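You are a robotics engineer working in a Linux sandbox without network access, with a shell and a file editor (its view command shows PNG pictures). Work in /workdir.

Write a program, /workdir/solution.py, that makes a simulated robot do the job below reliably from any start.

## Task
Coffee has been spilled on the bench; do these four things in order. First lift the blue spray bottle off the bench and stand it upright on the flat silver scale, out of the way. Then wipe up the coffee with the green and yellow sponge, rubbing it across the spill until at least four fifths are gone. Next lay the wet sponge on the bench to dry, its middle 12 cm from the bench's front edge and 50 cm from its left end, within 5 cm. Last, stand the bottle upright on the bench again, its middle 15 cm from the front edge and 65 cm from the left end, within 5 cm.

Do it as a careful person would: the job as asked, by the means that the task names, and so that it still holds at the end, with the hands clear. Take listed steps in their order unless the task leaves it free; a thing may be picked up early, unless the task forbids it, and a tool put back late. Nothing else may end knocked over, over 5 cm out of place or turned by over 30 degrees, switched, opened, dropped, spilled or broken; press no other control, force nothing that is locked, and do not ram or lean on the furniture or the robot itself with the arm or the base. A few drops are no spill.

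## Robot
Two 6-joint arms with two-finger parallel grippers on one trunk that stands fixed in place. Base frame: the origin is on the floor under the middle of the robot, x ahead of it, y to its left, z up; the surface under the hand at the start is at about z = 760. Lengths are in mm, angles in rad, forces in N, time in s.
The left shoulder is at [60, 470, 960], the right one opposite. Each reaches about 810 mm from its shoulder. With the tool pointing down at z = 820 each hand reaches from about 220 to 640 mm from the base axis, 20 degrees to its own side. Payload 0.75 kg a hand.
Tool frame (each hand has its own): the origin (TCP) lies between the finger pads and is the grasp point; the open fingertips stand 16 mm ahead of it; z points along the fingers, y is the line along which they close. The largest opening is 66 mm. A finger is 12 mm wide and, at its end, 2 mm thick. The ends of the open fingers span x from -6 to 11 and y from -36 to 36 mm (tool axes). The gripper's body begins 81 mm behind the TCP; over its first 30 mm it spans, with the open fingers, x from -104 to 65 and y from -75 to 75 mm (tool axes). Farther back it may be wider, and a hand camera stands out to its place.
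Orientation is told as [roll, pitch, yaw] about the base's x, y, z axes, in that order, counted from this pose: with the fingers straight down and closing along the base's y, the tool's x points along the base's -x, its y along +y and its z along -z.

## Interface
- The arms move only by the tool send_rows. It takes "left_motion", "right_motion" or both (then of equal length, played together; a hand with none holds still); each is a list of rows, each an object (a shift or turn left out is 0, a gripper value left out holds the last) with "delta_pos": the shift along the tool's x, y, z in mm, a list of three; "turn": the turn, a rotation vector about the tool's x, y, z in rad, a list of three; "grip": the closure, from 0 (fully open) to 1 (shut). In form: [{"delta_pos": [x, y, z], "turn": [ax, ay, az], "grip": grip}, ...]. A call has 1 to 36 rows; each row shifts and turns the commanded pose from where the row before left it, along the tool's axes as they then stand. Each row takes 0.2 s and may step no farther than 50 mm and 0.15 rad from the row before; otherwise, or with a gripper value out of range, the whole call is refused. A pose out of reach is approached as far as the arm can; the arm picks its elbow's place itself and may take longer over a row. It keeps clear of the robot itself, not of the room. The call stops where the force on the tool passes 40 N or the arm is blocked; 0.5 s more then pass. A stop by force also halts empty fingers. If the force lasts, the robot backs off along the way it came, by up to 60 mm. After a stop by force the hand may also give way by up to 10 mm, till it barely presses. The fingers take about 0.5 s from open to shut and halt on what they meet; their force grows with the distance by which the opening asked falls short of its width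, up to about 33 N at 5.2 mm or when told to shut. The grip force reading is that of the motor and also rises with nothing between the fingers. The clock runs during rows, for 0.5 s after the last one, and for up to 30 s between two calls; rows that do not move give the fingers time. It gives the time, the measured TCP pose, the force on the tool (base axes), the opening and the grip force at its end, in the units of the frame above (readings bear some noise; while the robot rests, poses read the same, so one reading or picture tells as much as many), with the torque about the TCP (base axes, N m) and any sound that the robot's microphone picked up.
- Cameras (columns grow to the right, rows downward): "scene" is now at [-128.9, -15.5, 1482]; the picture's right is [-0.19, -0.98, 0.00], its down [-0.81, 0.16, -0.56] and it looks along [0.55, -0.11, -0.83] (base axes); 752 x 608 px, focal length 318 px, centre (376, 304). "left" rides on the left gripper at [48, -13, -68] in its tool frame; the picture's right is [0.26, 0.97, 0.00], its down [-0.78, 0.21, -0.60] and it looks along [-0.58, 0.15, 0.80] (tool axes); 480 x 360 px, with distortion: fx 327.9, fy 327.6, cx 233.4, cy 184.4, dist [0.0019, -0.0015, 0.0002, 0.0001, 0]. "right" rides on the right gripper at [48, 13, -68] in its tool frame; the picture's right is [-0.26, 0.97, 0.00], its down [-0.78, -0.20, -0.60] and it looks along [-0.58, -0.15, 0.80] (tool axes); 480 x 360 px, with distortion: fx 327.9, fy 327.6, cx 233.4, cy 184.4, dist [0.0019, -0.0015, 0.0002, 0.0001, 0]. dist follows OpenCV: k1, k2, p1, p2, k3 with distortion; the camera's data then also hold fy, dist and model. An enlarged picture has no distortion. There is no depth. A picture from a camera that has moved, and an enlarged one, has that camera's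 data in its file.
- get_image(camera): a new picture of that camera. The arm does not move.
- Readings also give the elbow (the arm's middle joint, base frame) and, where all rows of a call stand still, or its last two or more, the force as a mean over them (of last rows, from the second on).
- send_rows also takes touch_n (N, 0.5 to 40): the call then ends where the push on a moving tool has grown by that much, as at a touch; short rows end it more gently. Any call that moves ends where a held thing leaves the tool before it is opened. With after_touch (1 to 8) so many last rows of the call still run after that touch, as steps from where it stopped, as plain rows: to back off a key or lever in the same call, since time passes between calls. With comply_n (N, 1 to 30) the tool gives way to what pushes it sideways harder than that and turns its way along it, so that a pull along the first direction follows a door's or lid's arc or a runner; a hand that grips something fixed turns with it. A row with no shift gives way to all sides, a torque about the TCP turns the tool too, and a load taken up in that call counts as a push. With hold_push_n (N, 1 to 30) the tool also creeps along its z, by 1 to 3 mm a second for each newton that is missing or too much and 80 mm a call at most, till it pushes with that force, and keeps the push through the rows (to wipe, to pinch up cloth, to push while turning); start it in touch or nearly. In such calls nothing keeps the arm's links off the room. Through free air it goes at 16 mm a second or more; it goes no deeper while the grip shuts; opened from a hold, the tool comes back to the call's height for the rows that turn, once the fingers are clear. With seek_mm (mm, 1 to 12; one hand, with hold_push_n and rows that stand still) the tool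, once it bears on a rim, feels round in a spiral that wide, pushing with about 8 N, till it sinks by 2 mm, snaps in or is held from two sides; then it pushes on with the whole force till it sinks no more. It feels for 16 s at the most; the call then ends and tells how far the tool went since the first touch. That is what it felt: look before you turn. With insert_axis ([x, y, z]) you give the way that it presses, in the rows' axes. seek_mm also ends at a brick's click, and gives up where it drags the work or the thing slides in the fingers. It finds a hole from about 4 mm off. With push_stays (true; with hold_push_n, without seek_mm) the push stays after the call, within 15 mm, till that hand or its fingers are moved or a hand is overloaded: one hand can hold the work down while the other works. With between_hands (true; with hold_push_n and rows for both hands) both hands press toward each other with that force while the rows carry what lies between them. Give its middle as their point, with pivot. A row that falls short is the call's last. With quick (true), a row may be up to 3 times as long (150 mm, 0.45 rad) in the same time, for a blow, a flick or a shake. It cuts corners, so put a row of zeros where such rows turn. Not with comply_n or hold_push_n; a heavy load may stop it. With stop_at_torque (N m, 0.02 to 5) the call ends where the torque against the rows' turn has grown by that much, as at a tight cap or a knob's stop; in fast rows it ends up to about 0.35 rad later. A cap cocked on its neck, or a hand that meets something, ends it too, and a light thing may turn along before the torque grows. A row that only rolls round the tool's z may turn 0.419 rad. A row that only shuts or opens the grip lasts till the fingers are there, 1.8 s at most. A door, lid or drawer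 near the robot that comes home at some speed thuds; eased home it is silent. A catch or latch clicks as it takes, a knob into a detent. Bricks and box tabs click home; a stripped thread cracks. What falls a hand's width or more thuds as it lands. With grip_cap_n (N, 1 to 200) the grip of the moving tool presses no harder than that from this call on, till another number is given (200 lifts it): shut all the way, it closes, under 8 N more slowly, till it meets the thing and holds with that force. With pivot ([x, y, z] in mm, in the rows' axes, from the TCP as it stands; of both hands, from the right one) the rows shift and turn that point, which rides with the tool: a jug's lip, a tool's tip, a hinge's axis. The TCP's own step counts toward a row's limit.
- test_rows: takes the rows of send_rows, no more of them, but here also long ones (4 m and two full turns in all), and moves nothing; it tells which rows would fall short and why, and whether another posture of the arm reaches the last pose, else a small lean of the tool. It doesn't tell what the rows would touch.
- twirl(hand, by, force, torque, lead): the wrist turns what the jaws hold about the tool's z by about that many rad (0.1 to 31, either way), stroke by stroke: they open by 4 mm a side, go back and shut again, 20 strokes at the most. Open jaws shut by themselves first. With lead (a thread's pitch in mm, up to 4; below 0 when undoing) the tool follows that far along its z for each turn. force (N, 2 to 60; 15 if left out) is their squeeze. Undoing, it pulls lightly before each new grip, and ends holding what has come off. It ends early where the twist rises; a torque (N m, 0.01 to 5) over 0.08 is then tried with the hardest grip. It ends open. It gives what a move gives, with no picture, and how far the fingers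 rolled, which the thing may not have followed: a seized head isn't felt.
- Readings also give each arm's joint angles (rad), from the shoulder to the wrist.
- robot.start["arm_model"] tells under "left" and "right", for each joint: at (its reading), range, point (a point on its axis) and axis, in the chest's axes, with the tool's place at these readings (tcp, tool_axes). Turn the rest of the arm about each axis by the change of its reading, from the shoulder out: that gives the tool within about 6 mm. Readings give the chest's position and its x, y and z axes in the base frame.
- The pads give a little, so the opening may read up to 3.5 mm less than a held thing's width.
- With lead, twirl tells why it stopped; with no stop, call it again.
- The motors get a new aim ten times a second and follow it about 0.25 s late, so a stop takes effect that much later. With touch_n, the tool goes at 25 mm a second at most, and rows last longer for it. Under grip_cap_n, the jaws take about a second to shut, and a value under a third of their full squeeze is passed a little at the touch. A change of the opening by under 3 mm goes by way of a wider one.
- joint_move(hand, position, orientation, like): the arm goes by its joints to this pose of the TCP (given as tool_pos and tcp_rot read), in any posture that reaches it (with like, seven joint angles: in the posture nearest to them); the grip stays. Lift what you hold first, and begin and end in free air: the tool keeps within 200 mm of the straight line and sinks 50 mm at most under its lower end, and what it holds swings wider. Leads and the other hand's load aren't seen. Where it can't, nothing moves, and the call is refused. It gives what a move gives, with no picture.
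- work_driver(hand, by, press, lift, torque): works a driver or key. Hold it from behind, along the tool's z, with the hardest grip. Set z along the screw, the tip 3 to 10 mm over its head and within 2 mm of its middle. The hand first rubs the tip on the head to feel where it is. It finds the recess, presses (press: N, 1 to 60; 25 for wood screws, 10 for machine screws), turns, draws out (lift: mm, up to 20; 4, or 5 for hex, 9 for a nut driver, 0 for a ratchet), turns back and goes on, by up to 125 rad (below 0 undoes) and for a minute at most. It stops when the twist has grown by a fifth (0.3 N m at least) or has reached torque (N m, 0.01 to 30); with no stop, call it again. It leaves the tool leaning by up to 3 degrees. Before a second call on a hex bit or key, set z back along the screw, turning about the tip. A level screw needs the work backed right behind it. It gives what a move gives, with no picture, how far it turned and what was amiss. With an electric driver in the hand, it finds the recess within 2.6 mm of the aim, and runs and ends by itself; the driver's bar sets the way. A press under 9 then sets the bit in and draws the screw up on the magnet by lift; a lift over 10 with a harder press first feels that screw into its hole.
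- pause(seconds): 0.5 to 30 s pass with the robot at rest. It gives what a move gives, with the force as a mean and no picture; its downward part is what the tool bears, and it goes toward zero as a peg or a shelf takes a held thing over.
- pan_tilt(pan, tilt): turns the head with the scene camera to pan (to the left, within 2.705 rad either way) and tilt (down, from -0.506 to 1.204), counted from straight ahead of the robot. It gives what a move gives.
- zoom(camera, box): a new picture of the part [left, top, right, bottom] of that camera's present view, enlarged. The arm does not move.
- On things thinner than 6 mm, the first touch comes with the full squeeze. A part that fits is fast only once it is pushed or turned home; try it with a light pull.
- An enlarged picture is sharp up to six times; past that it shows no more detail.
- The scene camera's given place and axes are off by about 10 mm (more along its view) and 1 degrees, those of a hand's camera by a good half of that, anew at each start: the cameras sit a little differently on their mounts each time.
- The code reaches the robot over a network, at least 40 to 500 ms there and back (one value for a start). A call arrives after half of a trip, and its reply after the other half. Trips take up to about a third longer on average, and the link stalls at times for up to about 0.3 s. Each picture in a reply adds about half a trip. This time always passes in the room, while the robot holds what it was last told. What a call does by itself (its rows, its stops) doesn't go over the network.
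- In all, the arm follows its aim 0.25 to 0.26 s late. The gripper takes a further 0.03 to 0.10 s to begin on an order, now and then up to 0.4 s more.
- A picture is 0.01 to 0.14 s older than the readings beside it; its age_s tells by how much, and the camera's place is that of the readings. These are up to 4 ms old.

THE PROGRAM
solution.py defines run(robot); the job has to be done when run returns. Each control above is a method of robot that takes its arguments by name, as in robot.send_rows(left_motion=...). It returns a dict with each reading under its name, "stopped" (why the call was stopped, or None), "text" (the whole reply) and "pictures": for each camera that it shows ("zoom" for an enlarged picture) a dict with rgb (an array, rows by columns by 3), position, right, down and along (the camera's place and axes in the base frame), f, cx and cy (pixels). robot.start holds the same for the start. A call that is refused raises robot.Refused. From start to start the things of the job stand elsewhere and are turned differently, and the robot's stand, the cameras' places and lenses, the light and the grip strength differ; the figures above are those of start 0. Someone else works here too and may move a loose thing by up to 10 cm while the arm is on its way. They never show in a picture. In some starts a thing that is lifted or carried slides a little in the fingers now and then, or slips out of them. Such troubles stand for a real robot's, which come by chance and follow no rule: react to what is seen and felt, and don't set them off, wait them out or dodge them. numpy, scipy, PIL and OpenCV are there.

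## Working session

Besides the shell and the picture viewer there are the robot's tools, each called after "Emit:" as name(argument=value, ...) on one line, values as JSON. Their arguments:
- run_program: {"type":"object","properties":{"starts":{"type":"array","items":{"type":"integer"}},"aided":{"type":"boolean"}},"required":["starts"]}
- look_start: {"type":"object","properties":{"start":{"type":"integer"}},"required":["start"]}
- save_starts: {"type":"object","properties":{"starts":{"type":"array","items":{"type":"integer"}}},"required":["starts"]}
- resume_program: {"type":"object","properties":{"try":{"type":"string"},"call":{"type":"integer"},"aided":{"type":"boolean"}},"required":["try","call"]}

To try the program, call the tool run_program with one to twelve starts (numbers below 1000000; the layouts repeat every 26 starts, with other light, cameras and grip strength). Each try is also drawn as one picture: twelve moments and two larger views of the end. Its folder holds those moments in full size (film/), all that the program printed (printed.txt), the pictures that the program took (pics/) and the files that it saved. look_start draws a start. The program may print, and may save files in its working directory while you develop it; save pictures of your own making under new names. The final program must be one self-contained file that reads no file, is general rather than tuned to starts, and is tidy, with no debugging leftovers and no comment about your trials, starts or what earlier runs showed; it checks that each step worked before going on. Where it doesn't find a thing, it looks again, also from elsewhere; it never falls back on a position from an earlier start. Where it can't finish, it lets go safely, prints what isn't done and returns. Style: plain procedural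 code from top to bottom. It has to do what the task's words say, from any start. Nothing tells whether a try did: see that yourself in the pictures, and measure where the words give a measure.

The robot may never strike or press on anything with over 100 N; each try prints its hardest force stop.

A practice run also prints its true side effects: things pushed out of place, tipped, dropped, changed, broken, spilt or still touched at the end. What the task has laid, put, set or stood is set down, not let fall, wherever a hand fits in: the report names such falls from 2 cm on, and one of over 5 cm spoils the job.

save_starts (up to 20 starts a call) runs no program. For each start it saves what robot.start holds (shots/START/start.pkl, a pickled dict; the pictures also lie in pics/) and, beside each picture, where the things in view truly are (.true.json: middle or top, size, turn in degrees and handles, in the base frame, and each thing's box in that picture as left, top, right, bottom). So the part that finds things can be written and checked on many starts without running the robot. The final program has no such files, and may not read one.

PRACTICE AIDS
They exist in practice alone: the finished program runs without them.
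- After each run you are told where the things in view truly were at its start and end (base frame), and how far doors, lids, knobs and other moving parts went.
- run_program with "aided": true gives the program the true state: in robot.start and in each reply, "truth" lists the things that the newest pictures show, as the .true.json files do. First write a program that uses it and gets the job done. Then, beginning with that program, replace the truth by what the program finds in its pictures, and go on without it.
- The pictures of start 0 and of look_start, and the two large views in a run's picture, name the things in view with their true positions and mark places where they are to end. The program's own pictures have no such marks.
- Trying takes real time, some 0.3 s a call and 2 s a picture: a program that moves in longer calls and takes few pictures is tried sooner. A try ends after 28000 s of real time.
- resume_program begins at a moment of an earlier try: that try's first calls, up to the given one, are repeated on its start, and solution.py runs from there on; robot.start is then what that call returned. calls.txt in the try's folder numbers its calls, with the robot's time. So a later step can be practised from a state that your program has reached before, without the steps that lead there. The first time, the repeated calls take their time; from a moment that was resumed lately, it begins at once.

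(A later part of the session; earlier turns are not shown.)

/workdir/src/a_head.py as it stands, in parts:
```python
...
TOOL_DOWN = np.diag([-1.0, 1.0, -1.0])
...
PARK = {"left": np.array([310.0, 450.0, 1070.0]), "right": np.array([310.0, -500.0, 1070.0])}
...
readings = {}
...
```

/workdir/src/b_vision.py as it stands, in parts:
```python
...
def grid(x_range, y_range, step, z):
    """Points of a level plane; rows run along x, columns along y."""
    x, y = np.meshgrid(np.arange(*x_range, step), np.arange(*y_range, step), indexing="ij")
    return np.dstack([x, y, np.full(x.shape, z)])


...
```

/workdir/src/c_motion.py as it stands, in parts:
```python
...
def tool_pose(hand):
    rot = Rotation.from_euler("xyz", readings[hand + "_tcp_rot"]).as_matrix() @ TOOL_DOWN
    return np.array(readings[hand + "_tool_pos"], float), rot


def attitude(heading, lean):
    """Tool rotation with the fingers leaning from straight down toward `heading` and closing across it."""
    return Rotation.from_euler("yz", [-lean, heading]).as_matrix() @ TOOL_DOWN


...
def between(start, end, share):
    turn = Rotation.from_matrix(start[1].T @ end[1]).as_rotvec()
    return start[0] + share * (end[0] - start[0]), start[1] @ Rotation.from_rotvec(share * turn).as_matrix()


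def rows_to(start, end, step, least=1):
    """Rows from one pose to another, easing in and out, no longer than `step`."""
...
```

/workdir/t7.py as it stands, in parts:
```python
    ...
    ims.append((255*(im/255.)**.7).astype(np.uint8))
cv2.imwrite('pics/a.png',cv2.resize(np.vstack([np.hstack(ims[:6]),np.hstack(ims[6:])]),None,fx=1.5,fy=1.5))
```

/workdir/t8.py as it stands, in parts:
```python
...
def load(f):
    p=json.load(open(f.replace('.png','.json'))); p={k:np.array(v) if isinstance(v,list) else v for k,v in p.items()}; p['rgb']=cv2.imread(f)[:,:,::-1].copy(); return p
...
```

```bash
cd /workdir && cat src/e_task.py src/z_debug.py build.sh sheet.py t8.py
```

```text
# ---------------------------------------------------------------- planning a grip

BOTTLE_GRIP = np.array([1.0, 0.0, 208.0])
SPONGE_GRIP = np.array([0.0, 0.0, 25.0])
CARRY_HEIGHT = 42.0


def plan_grip(pos, rot, grip, leans, destinations):
    """Hand, turn (0 or pi) and lean for a grip across the thing's y axis, and the tool's heading at its destinations.

    Takes the least lean that leaves the arm well short of being stretched all the way.
    """
    best = (np.inf, None)
    for hand, flip, lean in itertools.product(SHOULDER, (0.0, np.pi), leans):
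        heading = heading_of(rot[:, 0]) + flip
        if abs(wrap(heading - outward(hand, pos))) > np.radians(110):
            continue
        start = pos + rot @ grip + CARRY_HEIGHT * UP, attitude(heading, lean)
        for aside in np.radians(np.arange(-90, 91, 15)):
            final = outward(hand, destinations[0]) + aside
            ends = [(np.r_[place[:2], start[0][2]], attitude(final, lean)) for place in destinations]
            longest = max(stretch(hand, *between(start, end, share)) for end in ends for share in np.linspace(0, 1, 7))
            cost = lean + 0.12 * abs(wrap(final - heading)) + 0.03 * abs(aside) + (max(longest - 545, 0) / 45) ** 2
            if longest < 598 and cost < best[0]:
                best = (cost, (hand, flip, lean, final))
    if best[1] is None:
        raise RuntimeError("neither arm reaches")
    return best[1]


def grip_pose(pos, rot, grip, flip, lean):
    """The tool's pose when it holds the thing."""
    return pos + tilt_of(rot).T @ rot @ grip, rot @ attitude(flip, lean)


# ---------------------------------------------------------------- the bottle

def bottle_viewpoint(hand, pos, rot, grip_heading):
    """A tool pose near the bottle's head from which the hand camera sees the bottle at a slant."""
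    best = (np.inf, None)
    for aside, lean in itertools.product(np.radians((-70, -50, 50, 70)), np.radians(np.arange(0, 61, 10))):
        tool = attitude(grip_heading + aside, lean)
        tcp = pos + rot @ BOTTLE_GRIP - tool @ (-65, 0, 90 + 50 * np.sin(lean))
        off_line = abs(wrap(grip_heading + aside - outward(hand, pos)))
        cost = lean + 0.2 * abs(aside) + 0.2 * off_line + (max(stretch(hand, tcp, tool) - 545, 0) / 45) ** 2
        if off_line < np.radians(100) and cost < best[0]:
            best = (cost, (tcp, tool))
    if best[1] is None:
        raise RuntimeError("the hand can't get a view of the bottle")
    return best[1]


def carry_bottle(robot, seen, place):
    """Takes the bottle by the flat sides of its head and stands it on the place (both as the scene camera has them)."""
    hand, flip, lean, final = plan_grip(*seen, BOTTLE_GRIP, np.radians(np.arange(0, 76, 7.5)), [place])
    travel(robot, hand, *bottle_viewpoint(hand, *seen, heading_of(seen[1][:, 0]) + flip))
    pos, rot = measure(robot, hand, BOTTLE, *seen)
    tcp, tool = grip_pose(pos, rot, BOTTLE_GRIP, flip, lean)
    move(robot, hand, tcp - tool @ (0, 0, 55 + 45 * np.sin(lean)) + 10 * UP, tool, 25.0, 6.0)
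    move(robot, hand, tcp, tool, 15.0, 3.0)
    hand_picture(robot, hand)
    if not 15 < set_grip(robot, hand, 1.0, grip_cap_n=200) < 36:
        raise RuntimeError("the fingers missed the bottle's head")

    held, tool = tool_pose(hand)
    shift = (place - seen[0]) * (1, 1, 0)
    lifted = held + (BENCH_Z + CARRY_HEIGHT - seen[0][2]) * UP
    move(robot, hand, lifted, tool, 10.0, 4.0)
    tool = about_z(wrap(final - heading_of(rot[:, 0]) - flip)) @ tool
    move(robot, hand, lifted + shift, tool, 20.0, 5.0)
    standing = held + shift + (place[2] - seen[0][2]) * UP
    move(robot, hand, standing + 12 * UP, tool, 8.0)
    touch_down(robot, hand, 35, 5)
    set_grip(robot, hand, 0.0)
    pos, tool = tool_pose(hand)
    move(robot, hand, pos - tool @ (0, 0, 50 + 30 * np.sin(lean)) + 15 * UP, tool, 15.0)
    park(robot, hand)


def pan_middle():
    middle, rot = known["scale"]
    return middle + PAN_BEHIND_MIDDLE * rot[:, 0]


# ---------------------------------------------------------------- the sponge

def take_sponge(robot, seen, destinations):
    hand, flip, lean, final = plan_grip(*seen, SPONGE_GRIP, np.radians((15, 22, 30, 38)), destinations)
    pos, rot = seen
    tcp, tool = grip_pose(pos, rot, SPONGE_GRIP, flip, lean)
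    travel(robot, hand, tcp - tool @ (-35, 0, 125), tool)
    for height in (55, 35, 31, 26, 20, 12, 0):
        pos, rot = measure(robot, hand, SPONGE, pos, rot)
        tcp, tool = grip_pose(pos, rot, SPONGE_GRIP, flip, lean)
        move(robot, hand, tcp + height * UP, tool, 15.0, 1.5)
    measure(robot, hand, SPONGE, pos, rot)
    set_grip(robot, hand, 1.0, grip_cap_n=12)
    robot.get_image(camera=hand)
    held, tool = tool_pose(hand)
    move(robot, hand, held + 30 * UP, tool, 12.0, 4.0)
    return hand, held - seen[0], about_z(wrap(final - heading_of(rot[:, 0]) - flip)) @ tool


def run(robot):
    readings.update(robot.start)
    for hand in SHOULDER:
        park(robot, hand)
    known["bench"] = find_bench(robot)
    known["scale"] = find_scale(robot)
    carry_bottle(robot, find_bottle(robot), pan_middle())
    find_bottle(robot)
    spill = find_spill(robot)
    middle = spill.mean(axis=0)
    print("spill", middle, len(spill))
    ends = [middle + (dx, 0, 0) for dx in (0, -50, 50)]
    hand, offset, tool = take_sponge(robot, find_sponge(robot), ends + [bench_place(*SPONGE_PLACE)])
    move(robot, hand, ends[2] + offset + 30 * UP, tool, 25.0, 4.0)
    move(robot, hand, ends[2] + offset + 10 * UP, tool, 8.0)
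    touch_down(robot, hand, 30, 4)
    pic = next(scene_pictures(robot))
    for end in (1, 2, 1, 2):
        pos, rot = tool_pose(hand)
        send(robot, hand, rows_to((pos, rot), (np.r_[(ends[end] + offset)[:2], pos[2]], rot), 15.0), hold_push_n=4)
        print(len(coffee_near(robot, pic, spill)))
    pos, rot = tool_pose(hand)
    move(robot, hand, pos + 35 * UP, tool, 12.0)
    place = bench_place(*SPONGE_PLACE) + offset
    move(robot, hand, place + 25 * UP, tool, 25.0, 4.0)
    print(len(coffee_near(robot, pic, spill)))
    move(robot, hand, place + 10 * UP, tool, 8.0)
    touch_down(robot, hand, 30, 4)
    set_grip(robot, hand, 0.0)
    pos, rot = tool_pose(hand)
    move(robot, hand, pos + 50 * UP, rot, 12.0)
    park(robot, hand)
    find_sponge(robot)
    carry_bottle(robot, find_bottle(robot), bench_place(*BOTTLE_PLACE))
    find_bottle(robot)


# ======== debug tail
import pickle as _pk, time as _time
np.set_printoptions(precision=1, suppress=True, linewidth=200)
_log = open("log.txt", "w"); _fits = []; _truth = {}
def _p(*a):
    print(f"[{readings.get('clock', 0):6.1f}]", *a, file=_log, flush=True)
def _fmt(v):
    if isinstance(v, np.ndarray) and v.shape == (3, 3): return f"<yaw {np.degrees(heading_of(v[:, 0])):.1f} z {np.degrees(v[:2, 2])}>"
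    if isinstance(v, np.ndarray) and v.size > 9: return f"<{v.shape} mean {v.mean(axis=0)}>"
    if isinstance(v, (tuple, list)): return "(" + ", ".join(_fmt(x) for x in v) + ")"
    if isinstance(v, float): return f"{v:.2f}"
    if isinstance(v, dict): return "{..}"
    return str(v)
def _wrap(name, extra=None):
    if name not in globals(): return
    f = globals()[name]
    def g(*a, **k):
        try: r = f(*a, **k)
        except Exception as e:
            _p(name, "RAISED", repr(e)); raise
        _p(name, "->", _fmt(r), extra(a, k, r) if extra else ""); return r
    globals()[name] = g
def _sent(a, k, r):
    h = a[1]; rd = readings
    d = np.sum([x.get("delta_pos", [0, 0, 0]) for x in a[2]], axis=0)
    return f"{h[0]} n{len(a[2])} d{tool_pose(h)[1] @ d} {k or ''} at {rd[h + '_tool_pos']} F {rd[h + '_wrist_force']} op {rd[h + '_opening']} {rd[h + '_finger_force']}"
def _meas(a, k, r):
    if r is None: return ""
    pos, rot = tool_pose(a[1])
    return f"in tool {(r[0] + a[2]['pivot'] - pos) @ rot}"
_agreement = agreement; _last = [None]
def agreement(pic, thing, pos, rot):
    r = _agreement(pic, thing, pos, rot); _last[0] = (pic, thing, pos, rot, r); return r
def _keep(a, k, r):
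    pic, thing, pos, rot, q = _last[0]
    im = np.ascontiguousarray(pic["rgb"][:, :, ::-1])
    if "unhidden" in pic: im[..., 2] = np.maximum(im[..., 2], 70 * (1 - pic["unhidden"]))
    for c, o in outlines(pic, thing, pos, rot): cv2.polylines(im, [np.round(o * 16).astype(np.int32)], True, (255, 0, 255), 1, cv2.LINE_AA, 4)
    cv2.imwrite(f"fit_{len(_fits):02d}.jpg", im); _fits.append(0)
    t = _truth.get("glass cleaner bottle" if thing is BOTTLE else "bench sponge"); e = ""
    if t and r is not None: e = f"err {r[0] + (8.5 * r[1][:, 0] + 112.5 * UP if thing is BOTTLE else 16 * UP) - t['centre']}"
    return f"fit{len(_fits) - 1} q {q * 100} {e}"
for _n in ("find_bench", "find_scale", "plan_grip", "mount_offset", "find_spill", "coffee_near", "coffee_left", "touch_down"): _wrap(_n)
_wrap("send", _sent); _wrap("measure", lambda a, k, r: _meas(a, k, r) + " " + _keep(a, k, r)); _wrap("find_bottle", _keep); _wrap("find_sponge", _keep)
class _Spy:
    def __init__(s, r): s.r = r
    def __getattr__(s, n):
        v = getattr(s.r, n)
        if n in ("start", "Refused"): return v
        def g(**k):
            r = v(**k)
            for t in r.get("truth") or []: _truth[t["name"]] = t
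            return r
        return g
_run = run
def run(robot):
    _run(_Spy(robot))
#!/bin/sh
cd /workdir; cat src/a_head.py src/b_vision.py src/c_motion.py src/d_look.py src/e_task.py > solution.py
[ "$1" = final ] || cat src/z_debug.py >> solution.py
python3 -c "import ast;ast.parse(open('solution.py').read())"
import sys,cv2,numpy as np
def sheet(ims,cols,w,out,labels=None):
    tiles=[]
    for i,im in enumerate(ims):
        h=int(w*0.78); t=np.zeros((h,w,3),np.uint8)
        s=min(w/im.shape[1],h/im.shape[0]); r=cv2.resize(im,None,fx=s,fy=s,interpolation=cv2.INTER_AREA if s<1 else cv2.INTER_LINEAR)
        t[:min(h,r.shape[0]),:min(w,r.shape[1])]=r[:h,:w]
        if labels: cv2.putText(t,str(labels[i]),(4,14),0,0.45,(0,255,255),1)
        tiles.append(t)
    while len(tiles)%cols: tiles.append(np.zeros_like(tiles[0]))
    cv2.imwrite(out,np.vstack([np.hstack(tiles[i:i+cols]) for i in range(0,len(tiles),cols)]))
if __name__=='__main__':
    fs=sys.argv[4:]
    sheet([cv2.imread(f) for f in fs],int(sys.argv[2]),int(sys.argv[3]),sys.argv[1],[f.replace('runs/','').replace('/pics','').replace('.png','') for f in fs])
import pickle,json,sys,time,glob
exec(open('src/a_head.py').read()+open('src/b_vision.py').read())
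np.set_printoptions(precision=1,suppress=True,linewidth=170)
def load(f):
    p=json.load(open(f.replace('.png','.json'))); p={k:np.array(v) if isinstance(v,list) else v for k,v in p.items()}; p['rgb']=cv2.imread(f)[:,:,::-1].copy(); return p
if __name__=='__main__':
  for f in('runs/004_start0/pics/002_zoom.png',sorted(glob.glob('runs/007_start0/pics/*zoom.png'))[-1]):
    p=load(f)
    pts=grid((250,420),(110,280),.25,790)
    g=np.uint8(sample(p,colour_maps(p)['green'],pts)>.5)
    c=max(cv2.findContours(g,cv2.RETR_EXTERNAL,cv2.CHAIN_APPROX_SIMPLE)[0],key=cv2.contourArea)
    print(np.array(cv2.minAreaRect(c)[1])*.25)
    pos,rot=fit_standing(p,SPONGE,np.array([335,187,760.]))
    def model(v): return dict(SPONGE,parts=[((0,1),rounded_block(v[:2],v[2],v[7],v[3])),((1,0),rounded_block(v[4:6],v[2],v[3],v[6]))])
    w=cut_window(p,SPONGE,pos,rot,250)
    def cost(x): return ((draw(p,model(np.r_[x[:6],31.5,x[6]]),pos+[x[7],x[8],0],about_z(x[9]/50)@rot,w)-w['seen'])**2).sum()
    x=np.array([46,31,8,25,46,31,1,0,0,0.])
    for i in range(2): x=minimize(cost,x,method='Powell',options=dict(xtol=.02,ftol=1e-3)).x
    print(x)
  for s in range(3):
    print([t for t in json.load(open(f'shots/{s}/pics/000_scene.true.json'))['things'] if 'sponge' in t['name']])
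```

```bash
cd /workdir && cat runs/007_start0/log.txt | cut -c1-220; ls runs/007_start0 runs/007_start0/pics; python3 - <<'E'
import json
for t in json.load(open('shots/0/pics/000_scene.true.json'))['things']: print(t)
E
```

```text
[   3.6] send -> None l n15 d[ 43.4 377.9  -1.8]  at [312.4, 450.4, 1065.8] F [11.6, -1.8, 2.4] op 65.9 0.1
[   6.7] send -> None r n12 d[ -71.8 -290.1   14.7]  at [314.2, -501.1, 1066.3] F [12.5, -0.3, 3.9] op 65.9 0.0
[   8.1] find_bench -> ([225. 549. 760.], <yaw -0.5 z [ 0. -0.]>) 
[   8.1] find_scale -> ([ 355.9 -304.7  778. ], <yaw -0.5 z [ 0. -0.]>) 
[   8.1] find_bottle -> ([ 436.7 -103.1  760. ], <yaw -102.6 z [0. 0.]>) fit0 q [87.6 73.5] err [-1.2 -9.4  0.5]
[   8.1] plan_grip -> (right, 3.14, 0.13, 1.27) 
[  15.3] send -> None r n15 d[-50.  364.4 -13.8]  at [376.4, -134.7, 1062.5] F [-13.2, -14.9, -9.2] op 65.9 0.1
[  16.2] send -> None r n1 d[ 2.3  0.8 -4.5]  at [377.4, -132.8, 1060.7] F [-7.2, -6.3, -0.6] op 65.9 0.0
[  16.2] mount_offset -> [ 0.5 -4.6 -0.3] 
[  16.2] measure -> ([442.8 -97.5 741.5], <yaw -101.6 z [-2.6  1.3]>) in tool [-73.7   1.6 129.6] fit1 q [80.8 75.4] err [  5.1  -3.8 -17.9]
[  19.7] send -> None r n10 d[ 40.4  53.6 -36.9]  at [436.9, -105.3, 1015.9] F [-16.5, -14.0, -4.4] op 65.9 0.1
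[  21.8] send -> None r n7 d[  6.3   7.4 -66.3]  at [448.0, -96.0, 952.2] F [2.0, 2.1, 6.5] op 65.9 0.0
[  22.6] send -> None r n1 d[-5.4 -2.5 -2.6]  at [443.3, -99.3, 939.0] F [10.3, 8.9, 4.0] op 65.9 0.1
[  23.8] send -> None r n2 d[-0.6  0.9 10.5]  at [441.3, -98.4, 938.4] F [4.7, 4.2, -3.9] op 65.9 0.0
[  24.9] send -> None r n2 d[ 1.3 -0.2 11.1]  at [441.1, -98.1, 946.3] F [6.5, 5.0, -6.3] op 65.9 0.1
[  25.8] send -> None r n1 d[ 1.5 -0.4  3.2]  at [441.1, -98.4, 951.8] F [18.0, 17.8, 2.5] op 65.9 0.0
[  25.8] mount_offset -> [ 0.2 -4.5 -0.2] 
[  28.1] send -> None r n3 d[0. 0. 0.] {'grip_cap_n': 200} at [441.2, -99.0, 952.2] F [16.2, 15.7, 0.1] op 32.1 32.6
[  30.2] send -> None r n7 d[ 0.4  0.5 42. ]  at [440.2, -99.9, 985.8] F [-2.3, -2.8, -13.2] op 32.1 33.2
[  31.4] send -> None r n2 d[1.  0.8 8.4]  at [441.5, -99.2, 992.3] F [2.5, 3.8, -9.5] op 32.1 33.1
[  35.3] send -> None r n16 d[ -73.1 -197.9   -4. ]  at [378.1, -300.3, 997.7] F [15.7, 8.8, -2.8] op 32.1 32.8
[  36.7] send -> None r n3 d[  0.5  -0.4 -15.5]  at [378.4, -301.5, 990.5] F [5.6, 1.1, -2.1] op 32.1 33.2
[  37.9] send -> stopped in row 3 (right hand): the force on the tool changed by as much as was asked; the commanded pose now lies on the row's line, as far along as the tool got r n9 d[  0.   0. -35.] {'touch_n': 5} at 
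[  37.9] touch_down -> stopped in row 3 (right hand): the force on the tool changed by as much as was asked; the commanded pose now lies on the row's line, as far along as the tool got 
[  39.4] send -> None r n3 d[0. 0. 0.]  at [377.9, -301.6, 988.6] F [2.2, 1.4, 1.6] op 65.9 0.1
[  41.4] send -> None r n7 d[-4.8 -6.  68.3]  at [372.8, -307.2, 1049.4] F [1.6, 1.2, -7.3] op 65.9 0.0
[  45.1] send -> None r n15 d[-161.2  -93.    29.9]  at [311.8, -500.0, 1072.7] F [7.3, -0.1, -1.3] op 65.9 0.0
[  45.1] find_bottle -> ([ 378.6 -302.6  778. ], <yaw -109.9 z [0. 0.]>) fit2 q [91.3 61.6] err [-4.3 -9.6  0.5]
[  45.1] coffee_near -> <(3439, 3) mean [ 310.3 -109.1  760. ]> 
[  45.1] find_spill -> <(3439, 3) mean [ 310.3 -109.1  760. ]> 
[  45.1] find_sponge -> ([335.1 186.2 760. ], <yaw -37.9 z [0. 0.]>) fit3 q [99.8 61. ] err [ 2.1 -6.8  0. ]
[  45.1] plan_grip RAISED RuntimeError('neither arm reaches')
runs/007_start0:
calls.txt
film
film.png
fit_00.jpg
fit_01.jpg
fit_02.jpg
fit_03.jpg
log.txt
pics
printed.txt
solution.py

runs/007_start0/pics:
000_left.json
000_left.png
000_right.json
000_right.png
000_scene.json
000_scene.png
005_scene.json
005_scene.png
006_scene.json
006_scene.png
007_scene.json
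007_scene.png
008_zoom.json
008_zoom.png
012_right.json
012_right.png
020_right.json
020_right.png
033_scene.json
033_scene.png
034_zoom.json
034_zoom.png
035_scene.json
035_scene.png
036_zoom.json
036_zoom.png
037_scene.json
037_scene.png
038_zoom.json
038_zoom.png
{'name': 'glass cleaner bottle', 'centre': [436.0, -102.0, 872.0], 'size': [99.0, 52.0, 225.0], 'yaw': 76.0, 'tilt': 0, 'foot_top_z': [760.0, 985.0], 'box': [349, 217, 391, 286]}
{'name': 'flat digital scale pan', 'top': [378.0, -300.0, 778.0], 'size': [146.0, 140.0], 'yaw': -90.0}
{'name': 'bench sponge', 'centre': [333.0, 193.0, 776.0], 'corners': [[387.0, 190.0, 777.0], [315.0, 244.0, 789.0], [279.0, 196.0, 777.0], [351.0, 142.0, 763.0]], 'top_z': 792.0, 'box': [241, 303, 285, 346]}
{'name': 'bench front', 'top': [410.0, -450.0, 760.0], 'size': [1000.0, 200.0], 'yaw': -90.0}
{'name': 'glass cleaner bottle trigger', 'centre': [428.0, -132.0, 940.0], 'handles': [[427.0, -139.0, 935.0]], 'moves': 'turns', 'axis': [0.97, -0.25, 0.0], 'pivot': [429.0, -128.0, 963.0], 'now': -0.0, 'shut_open': [0.0, 20.0], 'box': [380, 230, 385, 244]}
{'name': 'flat digital scale', 'centre': [360.0, -300.0, 769.0], 'size': [170.0, 220.0, 18.0], 'yaw': -90.0, 'tilt': 0, 'foot_top_z': [760.0, 778.0], 'box': [408, 255, 487, 326]}
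{'name': 'flat digital scale tare button', 'centre': [274.0, -355.0, 779.0], 'handles': [[274.0, -355.0, 781.0]], 'moves': 'slides', 'axis': [0.0, 0.0, -1.0], 'now': -0.0, 'shut_open': [0.0, 2.0], 'box': [472, 306, 479, 312]}
{'name': 'black hex nut', 'centre': [520.0, -183.0, 767.0], 'size': [15.0, 13.0, 6.0], 'yaw': -70.0, 'tilt': 0, 'foot_top_z': [764.0, 770.0]}
{'name': 'undersize washer', 'centre': [519.0, -222.0, 765.0], 'size': [16.0, 16.0, 2.0], 'yaw': -90.0, 'tilt': 0, 'foot_top_z': [764.0, 766.0]}
{'name': 'thin hex bolt', 'centre': [516.0, -142.0, 768.0], 'size': [12.0, 10.0, 20.0], 'yaw': -12.0, 'tilt': 98, 'foot_top_z': [762.0, 774.0]}
{'name': 'blue goods tray', 'centre': [540.0, -180.0, 771.0], 'size': [140.0, 90.0, 22.0], 'yaw': -90.0, 'tilt': 0, 'foot_top_z': [760.0, 782.0], 'box': [372, 232, 415, 262]}
{'name': 'large washer', 'centre': [560.0, -220.0, 765.0], 'size': [24.0, 24.0, 2.0], 'yaw': -90.0, 'tilt': 0, 'foot_top_z': [764.0, 766.0]}
{'name': 'long hex bolt', 'centre': [560.0, -140.0, 769.0], 'size': [15.0, 13.0, 25.0], 'yaw': 10.0, 'tilt': 98, 'foot_top_z': [761.0, 778.0]}
{'name': 'clear lot key', 'centre': [625.0, -81.0, 804.0], 'handles': [[624.0, -81.0, 809.0]], 'moves': 'slides', 'axis': [0.28, 0.0, -0.96], 'now': -0.0, 'shut_open': [0.0, 4.0]}
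{'name': 'pen', 'centre': [525.0, 0.0, 765.0], 'size': [142.0, 12.0, 10.0], 'yaw': -94.0, 'tilt': 0, 'foot_top_z': [760.0, 770.0], 'box': [307, 257, 352, 264]}
{'name': 'grey console cable', 'centre': [635.0, -235.0, 765.0], 'corners': [[663.0, -325.0, 772.0], [650.0, -124.0, 774.0], [650.0, -124.0, 774.0], [636.0, -318.0, 767.0]], 'top_z': 774.0, 'box': [390, 214, 426, 229]}
```

View /workdir/start0/pics/000_scene.png

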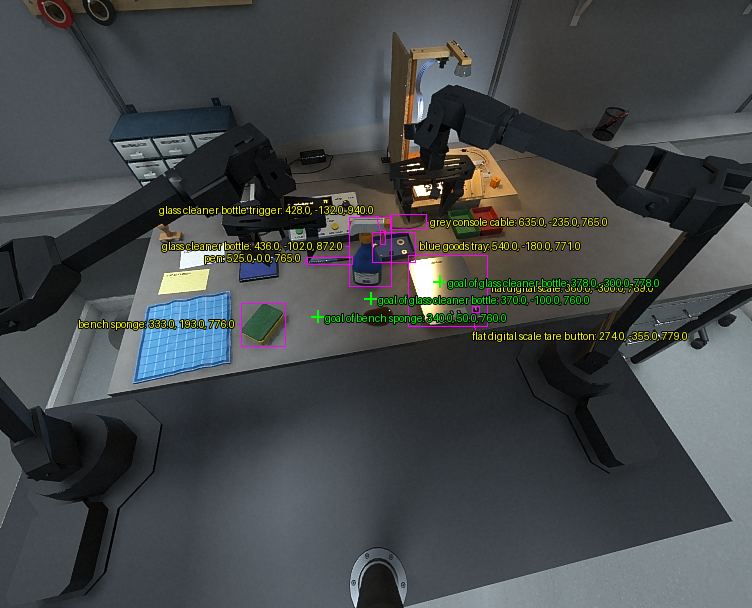

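```bash
cd /workdir && python3 - <<'E'
import pickle,json,numpy as np
s=pickle.load(open('shots/0/start.pkl','rb'))
print([k for k in s])
print(json.dumps(s['arm_model']))
for n in range(26):
    th={t['name']:t for t in json.load(open(f'shots/{n}/pics/000_scene.true.json'))['things']}
    b=th.get('glass cleaner bottle'); sp=th.get('bench sponge'); sc=th.get('flat digital scale')
    c=np.array(sp['corners'])[:,:2] if sp else None
    if sp:
        d=[c[(i+1)%4]-c[i] for i in range(4)]; d=max(d,key=lambda v:v@v); yaw=(np.degrees(np.arctan2(d[1],d[0]))+90)%180-90
    print(n,'off',sc and (sc['centre'][0]-360,sc['centre'][1]+300),'B',b and b['centre'][:2],b and b['yaw'],'S',sp and sp['centre'][:2],sp and round(yaw))
E
```

```text
['stopped', 'text', 'clock', 'left_tool_pos', 'left_tcp_rot', 'left_wrist_force', 'left_wrist_torque', 'left_opening', 'left_finger_force', 'left_joint angles', 'left_elbow', 'right_tool_pos', 'right_tcp_rot', 'right_wrist_force', 'right_wrist_torque', 'right_opening', 'right_finger_force', 'right_joint angles', 'right_elbow', 'chest position', 'chest axes', 'head pan, tilt', 'pictures', 'arm_model']
{"left": {"at": [1.06465, 0.36285, 0.0, 1.06133, -0.00017, 1.7291, 1.06256], "range": [[-3.05433, 3.05433], [-1.81514, 1.22173], [0.0, 0.0], [0.03491, 3.10669], [-3.05433, 3.05433], [-1.8326, 2.19911], [-3.05433, 3.05433]], "point": [[60.0, 470.0, -48.1], [60.0, 470.0, 0.0], [60.0, 470.0, 0.0], [138.6, 328.2, 259.3], [234.6, 155.1, 288.5], [282.5, 68.6, 303.1], [281.9, 69.7, 198.4]], "axis": [[0.0, 0.0, -1.0], [0.8746, 0.4849, 0.0], [0.0, 0.0, 0.0], [0.8746, 0.4849, 0.0], [-0.4797, 0.8652, -0.1461], [0.8746, 0.4849, 0.0002], [0.0055, -0.0104, 0.9999]], "slides": [false, false, false, false, false, false, false], "tcp": [281.5, 70.7, 103.4], "tool_axes":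 [[-1.0, 0.0012, 0.0047], [0.0013, 0.9999, 0.0104], [-0.0047, 0.0104, -0.9999]]}, "right": {"at": [0.71436, 0.15272, 0.0, 1.40516, -0.0007, 1.59331, 0.71244], "range": [[-3.05433, 3.05433], [-1.81514, 1.22173], [0.0, 0.0], [0.03491, 3.10669], [-3.05433, 3.05433], [-1.8326, 2.19911], [-3.05433, 3.05433]], "point": [[60.0, -470.0, -48.0], [60.0, -470.0, 0.0], [60.0, -470.0, 0.0], [139.0, -401.5, 287.4], [290.1, -270.5, 290.0], [365.6, -205.0, 291.3], [364.9, -205.7, 186.6]], "axis": [[0.0, 0.0, 1.0], [-0.6551, 0.7555, 0.0], [0.0, 0.0, 0.0], [-0.6551, 0.7555, 0.0], [0.7555, 0.6551, 0.0128], [-0.6551, 0.7555, -0.0007], [-0.0069, -0.0069, -1.0]], "slides": [false, false, false, false, false, false, false], "tcp": [364.3, -206.4, 91.6], "tool_axes": [[-1.0, -0.001, 0.0061], [-0.0011, 1.0, -0.0069], [-0.0061, -0.0069, -1.0]]}}
0 off (0.0, 0.0) B [436.0, -102.0] 76.0 S [333.0, 193.0] -37
1 off (0.0, 0.0) B [422.0, -81.0] -65.0 S [394.0, 132.0] 53
2 off (0.0, 200.0) B [440.0, 117.0] -71.0 S [348.0, 229.0] -1
3 off (0.0, 100.0) B [403.0, 18.0] -83.0 S [374.0, 219.0] -33
4 off (0.0, 100.0) B [424.0, -16.0] -170.0 S [409.0, 288.0] 23
5 off (0.0, 100.0) B [420.0, -1.0] -56.0 S [384.0, 271.0] 63
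6 off (0.0, 0.0) B [416.0, -99.0] -68.0 S [373.0, 217.0] 46
7 off (0.0, 0.0) B [429.0, -122.0] 9.0 S [369.0, 91.0] 31
8 off (0.0, 0.0) B [417.0, -135.0] -65.0 S [340.0, 191.0] -89
9 off (0.0, 100.0) B [425.0, -37.0] -4.0 S [422.0, 88.0] -50
10 off (50.0, 150.0) B [479.0, 15.0] -6.0 S [493.0, 204.0] 37
11 off (0.0, 100.0) B [425.0, -11.0] -72.0 S [410.0, 218.0] 12
12 off (0.0, 0.0) B [408.0, -126.0] 93.0 S [398.0, 77.0] 22
13 off (0.0, 150.0) B [434.0, 36.0] -68.0 S [363.0, 206.0] 44
14 off (0.0, 50.0) B [412.0, -82.0] -91.0 S [353.0, 99.0] 11
15 off (50.0, 150.0) B [480.0, 25.0] 80.0 S [485.0, 213.0] -45
16 off (0.0, 100.0) B [434.0, -38.0] -88.0 S [337.0, 187.0] 73
17 off (0.0, 0.0) B [404.0, -118.0] -83.0 S [317.0, 144.0] 5
18 off (50.0, 150.0) B [494.0, 76.0] -96.0 S [505.0, 197.0] -86
19 off (50.0, 150.0) B [477.0, 2.0] 24.0 S [378.0, 202.0] 40
20 off (0.0, 100.0) B [412.0, -26.0] 83.0 S [403.0, 132.0] 27
21 off (0.0, 100.0) B [410.0, 6.0] 76.0 S [403.0, 188.0] 16
22 off (0.0, 50.0) B [420.0, -80.0] -66.0 S [374.0, 141.0] -80
23 off (0.0, 100.0) B [430.0, -7.0] -58.0 S [383.0, 290.0] -71
24 off (0.0, 100.0) B [411.0, -5.0] -89.0 S [322.0, 187.0] 56
25 off (0.0, 150.0) B [443.0, 30.0] 83.0 S [349.0, 166.0] 17
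```

```bash
cd /workdir && mkdir -p exp && cat > exp/e1.py <<'E'
import pickle
def run(robot):
    readings.update(robot.start)
    rng = np.random.default_rng(0)
    log = []
    keys = ["clock"] + [h + k for h in ("left", "right") for k in ("_tool_pos", "_tcp_rot", "_wrist_force", "_wrist_torque", "_joint angles")]
    log.append((None, None, {k: readings[k] for k in keys}))
    def play(hand, rows):
        r = robot.send_rows(**{hand + "_motion": rows}); readings.update(r)
        log.append((hand, rows, {k: readings[k] for k in keys}))
    play("right", rows_to(tool_pose("right"), (PARK["right"], attitude(0, 0)), 40))
    for pos, head, lean in (((380, 200, 900), -0.5, 0.3), ((330, -60, 1040), -1.0, 0.5), ((400, 150, 900), 0.5, 0.0)):
        goal = np.array(pos, float), attitude(head, lean)
        play("left", rows_to(tool_pose("left"), goal, 40))
        for i in range(22):
            size = (20, 8, 3)[i % 3]
            d = rng.normal(0, size, 3); t = rng.normal(0, size / 400, 3)
            here = tool_pose("left")
            to = here[0] + d + 0.3 * (goal[0] - here[0]), Rotation.from_rotvec(t).as_matrix() @ between(here, goal, 0.3)[1]
            play("left", rows_to(here, to, 12) + [{}, {}])
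        play("left", rows_to(tool_pose("left"), (np.r_[pos[:2], 1050.0], goal[1]), 40))
    pickle.dump((robot.start["arm_model"], log), open("log.pkl", "wb"))
E
cat src/a_head.py src/b_vision.py src/c_motion.py exp/e1.py > solution.py
```

```text
(no output)
```

Emit:
run_program(starts=[0,5], aided=true)

```text
start 0: the program ran to its end; ended at 128 s after 73 calls; force stops 0; side effects: sponge was laid on the spill, not wiped over it; picture: runs/008_start0/film.png
truly, at the start (base frame, mm): glass cleaner bottle middle [436.0, -102.0, 872.0], turned 76.0 degrees; flat digital scale pan top [378.0, -300.0, 778.0], turned -90.0 degrees; bench sponge middle [333.0, 193.0, 776.0]; bench front top [410.0, -450.0, 760.0], turned -90.0 degrees; glass cleaner bottle trigger middle [428.0, -132.0, 940.0], turned to -0.0 degrees (shut 0.0, open 20.0); flat digital scale middle [360.0, -300.0, 769.0], turned -90.0 degrees; flat digital scale tare button middle [274.0, -355.0, 779.0], slid to -0.0 (shut 0.0, open 2.0); black hex nut middle [520.0, -183.0, 767.0], turned -70.0 degrees; undersize washer middle [519.0, -222.0, 765.0], turned -90.0 degrees; thin hex bolt middle [516.0, -142.0, 768.0], turned -12.0 degrees; blue goods tray middle [540.0, -180.0, 771.0], turned -90.0 degrees; large washer middle [560.0, -220.0, 765.0], turned -90.0 degrees; long hex bolt middle [560.0, -140.0, 769.0], turned 10.0 degrees; clear lot key middle [625.0, -81.0, 804.0], slid to -0.0 (shut 0.0, open 4.0); pen middle [525.0, 0.0, 765.0], turned -94.0 degrees; grey console cable middle [635.0, -235.0, 765.0]
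truly, at the end (base frame, mm): glass cleaner bottle middle [436.0, -102.0, 872.0], turned 76.0 degrees; flat digital scale pan top [378.0, -300.0, 778.0], turned -90.0 degrees; bench sponge middle [333.0, 193.0, 776.0]; bench front top [410.0, -450.0, 760.0], turned -90.0 degrees; glass cleaner bottle trigger middle [428.0, -132.0, 940.0], turned to -0.0 degrees (shut 0.0, open 20.0); ink pad middle [528.0, 210.0, 767.0], turned -90.0 degrees; count key middle [625.0, 81.0, 804.0], slid to -0.0 (shut 0.0, open 4.0); flat digital scale tare button middle [274.0, -355.0, 779.0], slid to -0.0 (shut 0.0, open 2.0); pen middle [525.0, 0.0, 765.0], turned -94.0 degrees; ink pad lid middle [602.0, 210.0, 765.0], turned to 182.0 degrees (shut 0.0, open 182.0); measure key middle [625.0, 27.0, 804.0], slid to -0.0 (shut 0.0, open 4.0); main switch middle [675.0, 84.0, 832.0], turned to 22.0 degrees (shut -22.0, open 22.0); back light switch middle [675.0, 38.0, 832.0], turned to 22.0 degrees (shut -22.0, open 22.0); flat digital scale middle [360.0, -300.0, 769.0], turned -90.0 degrees; add to lot key middle [625.0, -27.0, 804.0], slid to -0.0 (shut 0.0, open 4.0); blue dust cloth middle [350.0, 389.0, 764.0], its own corners [[234.0, 493.0, 764.0], [245.0, 276.0, 763.0], [463.0, 287.0, 767.0], [453.0, 502.0, 765.0]], 100% lying open
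truly, parts that move: glass cleaner bottle trigger turns from 0 (shut) to 20 (open) degrees: -0 at the start, -0 to -0 on the way, -0 at the end; flat digital scale tare button slides from 0 (shut) to 2 (open) mm: -0 at the start, -0 to -0 on the way, -0 at the end; clear lot key slides from 0 (shut) to 4 (open) mm: -0 at the start, -0 to -0 on the way, -0 at the end; count key slides from 0 (shut) to 4 (open) mm: -0 at the start, -0 to -0 on the way, -0 at the end; measure key slides from 0 (shut) to 4 (open) mm: -0 at the start, -0 to -0 on the way, -0 at the end; add to lot key slides from 0 (shut) to 4 (open) mm: -0 at the start, -0 to -0 on the way, -0 at the end; ink pad lid turns from 0 (shut) to 182 (open) degrees: 182 at the start, 182 to 182 on the way, 182 at the end; main switch turns from -22 (shut) to 22 (open) degrees: 22 at the start, 22 to 22 on the way, 22 at the end

start 5: the program ran to its end; ended at 126 s after 73 calls; force stops 0; side effects: sponge was laid on the spill, not wiped over it; picture: runs/008_start5/film.png
truly, at the start (base frame, mm): glass cleaner bottle middle [420.0, -1.0, 872.0], turned -56.0 degrees; flat digital scale pan top [378.0, -200.0, 778.0], turned -90.0 degrees; bench sponge middle [384.0, 271.0, 776.0]; bench front top [410.0, -350.0, 760.0], turned -90.0 degrees; glass cleaner bottle trigger middle [403.0, 24.0, 940.0], turned to -0.0 degrees (shut 0.0, open 20.0); flat digital scale middle [360.0, -200.0, 769.0], turned -90.0 degrees; flat digital scale tare button middle [274.0, -255.0, 779.0], slid to -0.0 (shut 0.0, open 2.0); ink pad middle [528.0, 310.0, 767.0], turned -90.0 degrees; black hex nut middle [520.0, -83.0, 767.0], turned -70.0 degrees; pen middle [525.0, 100.0, 765.0],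 turned -94.0 degrees; undersize washer middle [519.0, -122.0, 765.0], turned -90.0 degrees; thin hex bolt middle [516.0, -42.0, 768.0], turned -12.0 degrees; blue goods tray middle [540.0, -80.0, 771.0], turned -90.0 degrees; count key middle [625.0, 181.0, 804.0], slid to -0.0 (shut 0.0, open 4.0); large washer middle [560.0, -120.0, 765.0], turned -90.0 degrees; long hex bolt middle [560.0, -40.0, 769.0], turned 10.0 degrees
truly, at the end (base frame, mm): glass cleaner bottle middle [421.0, 3.0, 872.0], turned -67.0 degrees; flat digital scale pan top [378.0, -200.0, 778.0], turned -90.0 degrees; bench sponge middle [384.0, 271.0, 776.0]; bench front top [410.0, -350.0, 760.0], turned -90.0 degrees; glass cleaner bottle trigger middle [409.0, 31.0, 940.0], turned to -0.0 degrees (shut 0.0, open 20.0); pen middle [525.0, 100.0, 765.0], turned -94.0 degrees; measure key middle [625.0, 127.0, 804.0], slid to -0.0 (shut 0.0, open 4.0); count key middle [625.0, 181.0, 804.0], slid to -0.0 (shut 0.0, open 4.0); add to lot key middle [625.0, 73.0, 804.0], slid to -0.0 (shut 0.0, open 4.0); ink pad middle [528.0, 310.0, 767.0], turned -90.0 degrees; back light switch middle [675.0, 138.0, 832.0], turned to 22.0 degrees (shut -22.0, open 22.0); main switch middle [675.0, 184.0, 832.0], turned to 22.0 degrees (shut -22.0, open 22.0); top lamp switch middle [675.0, 92.0, 832.0], turned to 22.0 degrees (shut -22.0, open 22.0); clear lot key middle [625.0, 19.0, 804.0], slid to -0.0 (shut 0.0, open 4.0); long hex bolt middle [560.0, -40.0, 769.0], turned 10.0 degrees; field knob middle [689.0, 28.0, 828.0], turned to -35.0 degrees (shut -35.0, open 35.0)
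truly, parts that move: glass cleaner bottle trigger turns from 0 (shut) to 20 (open) degrees: -0 at the start, -0 to -0 on the way, -0 at the end; flat digital scale tare button slides from 0 (shut) to 2 (open) mm: -0 at the start, -0 to -0 on the way, -0 at the end; count key slides from 0 (shut) to 4 (open) mm: -0 at the start, -0 to -0 on the way, -0 at the end; measure key slides from 0 (shut) to 4 (open) mm: -0 at the start, -0 to -0 on the way, -0 at the end; ink pad lid turns from 0 (shut) to 182 (open) degrees: 182 at the start, 182 to 182 on the way, 182 at the end; main switch turns from -22 (shut) to 22 (open) degrees: 22 at the start, 22 to 22 on the way, 22 at the end; add to lot key slides from 0 (shut) to 4 (open) mm: -0 at the start, -0 to -0 on the way, -0 at the end; back light switch turns from -22 (shut) to 22 (open) degrees: 22 at the start, 22 to 22 on the way, 22 at the end
```

```bash
cd /workdir && cat > t9.py <<'E'
import pickle,sys
exec(open('src/a_head.py').read())
import matplotlib; matplotlib.use('Agg'); import matplotlib.pyplot as plt
np.set_printoptions(precision=3,suppress=True,linewidth=170)
def fk(m,q):
    R=np.eye(3); t=np.array([0,0,960.1]); P=[];A=[]
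    for p,a,d in zip(np.array(m['point']),np.array(m['axis']),np.array(q)-m['at']):
        P.append(R@p+t);A.append(R@a)
        r=Rotation.from_rotvec(a*d).as_matrix(); t=t+R@(p-r@p); R=R@r
    pos=R@m['tcp']+t; rot=R@np.array(m['tool_axes']).T
    J=np.r_[np.cross(A,pos-np.array(P)).T,np.array(A).T]
    return pos,rot,J
def ik(m,pos,rot,q):
    q=np.array(q,float)
    for i in range(6):
        p,r,J=fk(m,q); q=q+np.linalg.pinv(J)@np.r_[pos-p,Rotation.from_matrix(rot@r.T).as_rotvec()]
    return q
def pose(r,h): return np.array(r[h+'_tool_pos'],float),Rotation.from_euler('xyz',r[h+'_tcp_rot']).as_matrix()@TOOL_DOWN
if __name__=='__main__':
  fig,ax=plt.subplots(4,6,figsize=(18,10))
  for k,run in enumerate(sys.argv[1:]):
    M,log=pickle.load(open(f'runs/{run}/log.pkl','rb')); m=M['left']
    cp,cr=pose(log[0][2],'left'); Q=[];C=[];T=[]
    for h,rows,r in log:
        if h=='right': continue
        for row in rows or []:
            cp=cp+cr@np.array(row.get('delta_pos',[0,0,0])); cr=cr@Rotation.from_rotvec(row.get('turn',[0,0,0])).as_matrix()
        q=ik(m,*pose(r,'left'),r['left_joint angles']); 
        Q.append(q); C.append(ik(m,cp,cr,q)); J=fk(m,q)[2]
        T.append(J.T@np.r_[np.array(r['left_wrist_force'])/1000,r['left_wrist_torque']])
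        if len(Q)%20==0: print(q-r['left_joint angles'])
    Q,C,T=map(np.array,(Q,C,T)); E=C-Q
    for c,j in enumerate((0,1,3,4,5,6)):
        ax[2*k,c].scatter(np.diff(Q[:,j]).clip(-.06,.06)*1000,E[1:,j]*1000,c=np.arange(len(Q)-1),s=14); ax[2*k,c].set_title(f'j{j} err vs dq');ax[2*k,c].grid()
        ax[2*k+1,c].scatter(E[1:,j]*1000,T[1:,j],c=np.arange(len(Q)-1),s=14); ax[2*k+1,c].set_title('torque vs err');ax[2*k+1,c].grid()
  plt.tight_layout(); plt.savefig('pics/a.png',dpi=80)
E
python3 t9.py 008_start0 008_start5
```

```text
Traceback (most recent call last):
  File "/workdir/t9.py", line 3, in <module>
    import matplotlib; matplotlib.use('Agg'); import matplotlib.pyplot as plt
    ^^^^^^^^^^^^^^^^^
ModuleNotFoundError: No module named 'matplotlib'
```

View /workdir/pics/a.png

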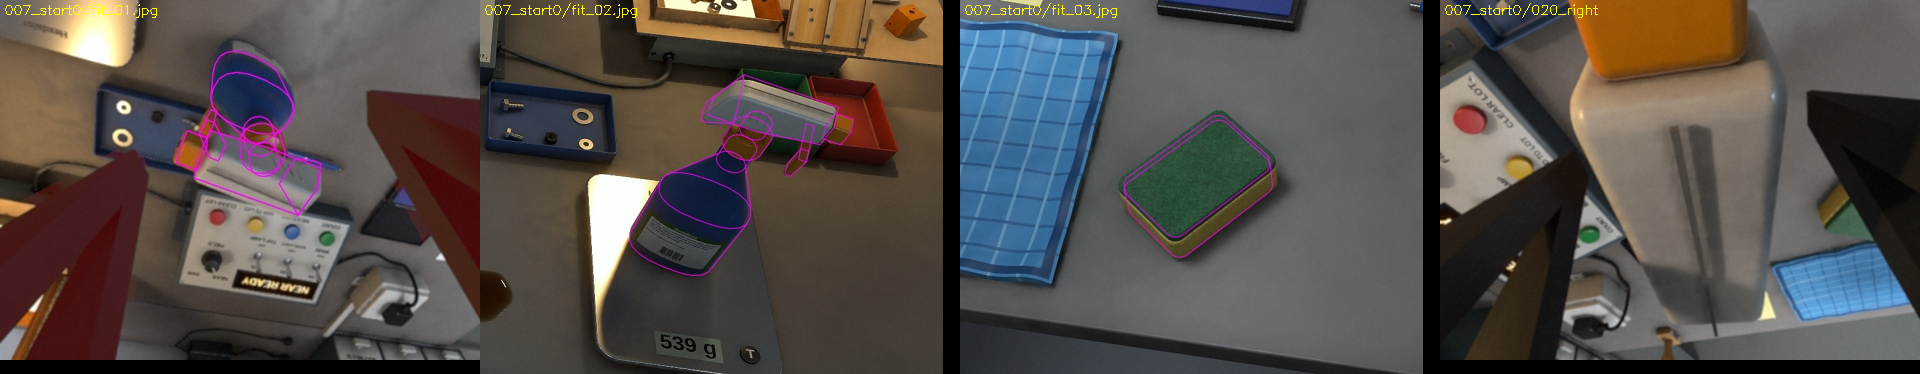

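```bash
cd /workdir && cat > plot.py <<'E'
import cv2,numpy as np
def scatter(x,y,title='',w=260,h=200,line=False):
    x,y=np.asarray(x,float),np.asarray(y,float)
    im=np.full((h,w,3),255,np.uint8); lo=np.array([x.min(),y.min()]); hi=np.array([x.max(),y.max()])+1e-9
    f=lambda a,b:(int(10+(a-lo[0])/(hi[0]-lo[0])*(w-20)),int(h-18-(b-lo[1])/(hi[1]-lo[1])*(h-38)))
    cv2.line(im,f(0,lo[1]),f(0,hi[1]),(200,200,200));cv2.line(im,f(lo[0],0),f(hi[0],0),(200,200,200))
    for i,(a,b) in enumerate(zip(x,y)):
        c=cv2.applyColorMap(np.uint8([[255*i//len(x)]]),cv2.COLORMAP_JET)[0,0].tolist(); cv2.circle(im,f(a,b),2,c,-1)
        if line and i: cv2.line(im,f(x[i-1],y[i-1]),f(a,b),c)
    cv2.putText(im,f'{title} y[{lo[1]:.3g},{hi[1]:.3g}]',(3,12),0,.4,0); cv2.putText(im,f'x[{lo[0]:.3g},{hi[0]:.3g}]',(3,h-4),0,.4,0); cv2.rectangle(im,(0,0),(w,h),(0,0,0)); return im
def save(rows,out='pics/a.png'): cv2.imwrite(out,np.vstack([np.hstack(r) for r in rows]))
E
python3 - <<'E'
s=open('/workdir/t9.py').read()
s=s.replace("import matplotlib; matplotlib.use('Agg'); import matplotlib.pyplot as plt","from plot import *")
s=s.replace("  fig,ax=plt.subplots(4,6,figsize=(18,10))\n","  rows_=[]\n")
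s=s[:s.index("    for c,j in enumerate")]+"""    rows_.append([scatter(np.diff(Q[:,j]).clip(-.06,.06)*1000,E[1:,j]*1000,f'j{j} err/dq') for j in (0,1,3,4,5,6)])
    rows_.append([scatter(E[1:,j]*1000,T[1:,j],f'j{j} tq/err') for j in (0,1,3,4,5,6)])
  save(rows_)
"""
open('/workdir/t9.py','w').write(s)
E
python3 t9.py 008_start0 008_start5
```

```text
[-0.    -0.    -0.     0.     0.001 -0.001  0.001]
[-0.     0.001  0.     0.    -0.001 -0.001  0.002]
[ 0.     0.    -0.    -0.001 -0.     0.001 -0.001]
[ 0.     0.     0.    -0.    -0.001  0.001  0.003]
[-0.001 -0.     0.     0.001 -0.001  0.001  0.   ]
[-0.    -0.001  0.     0.001 -0.001 -0.001  0.   ]
```

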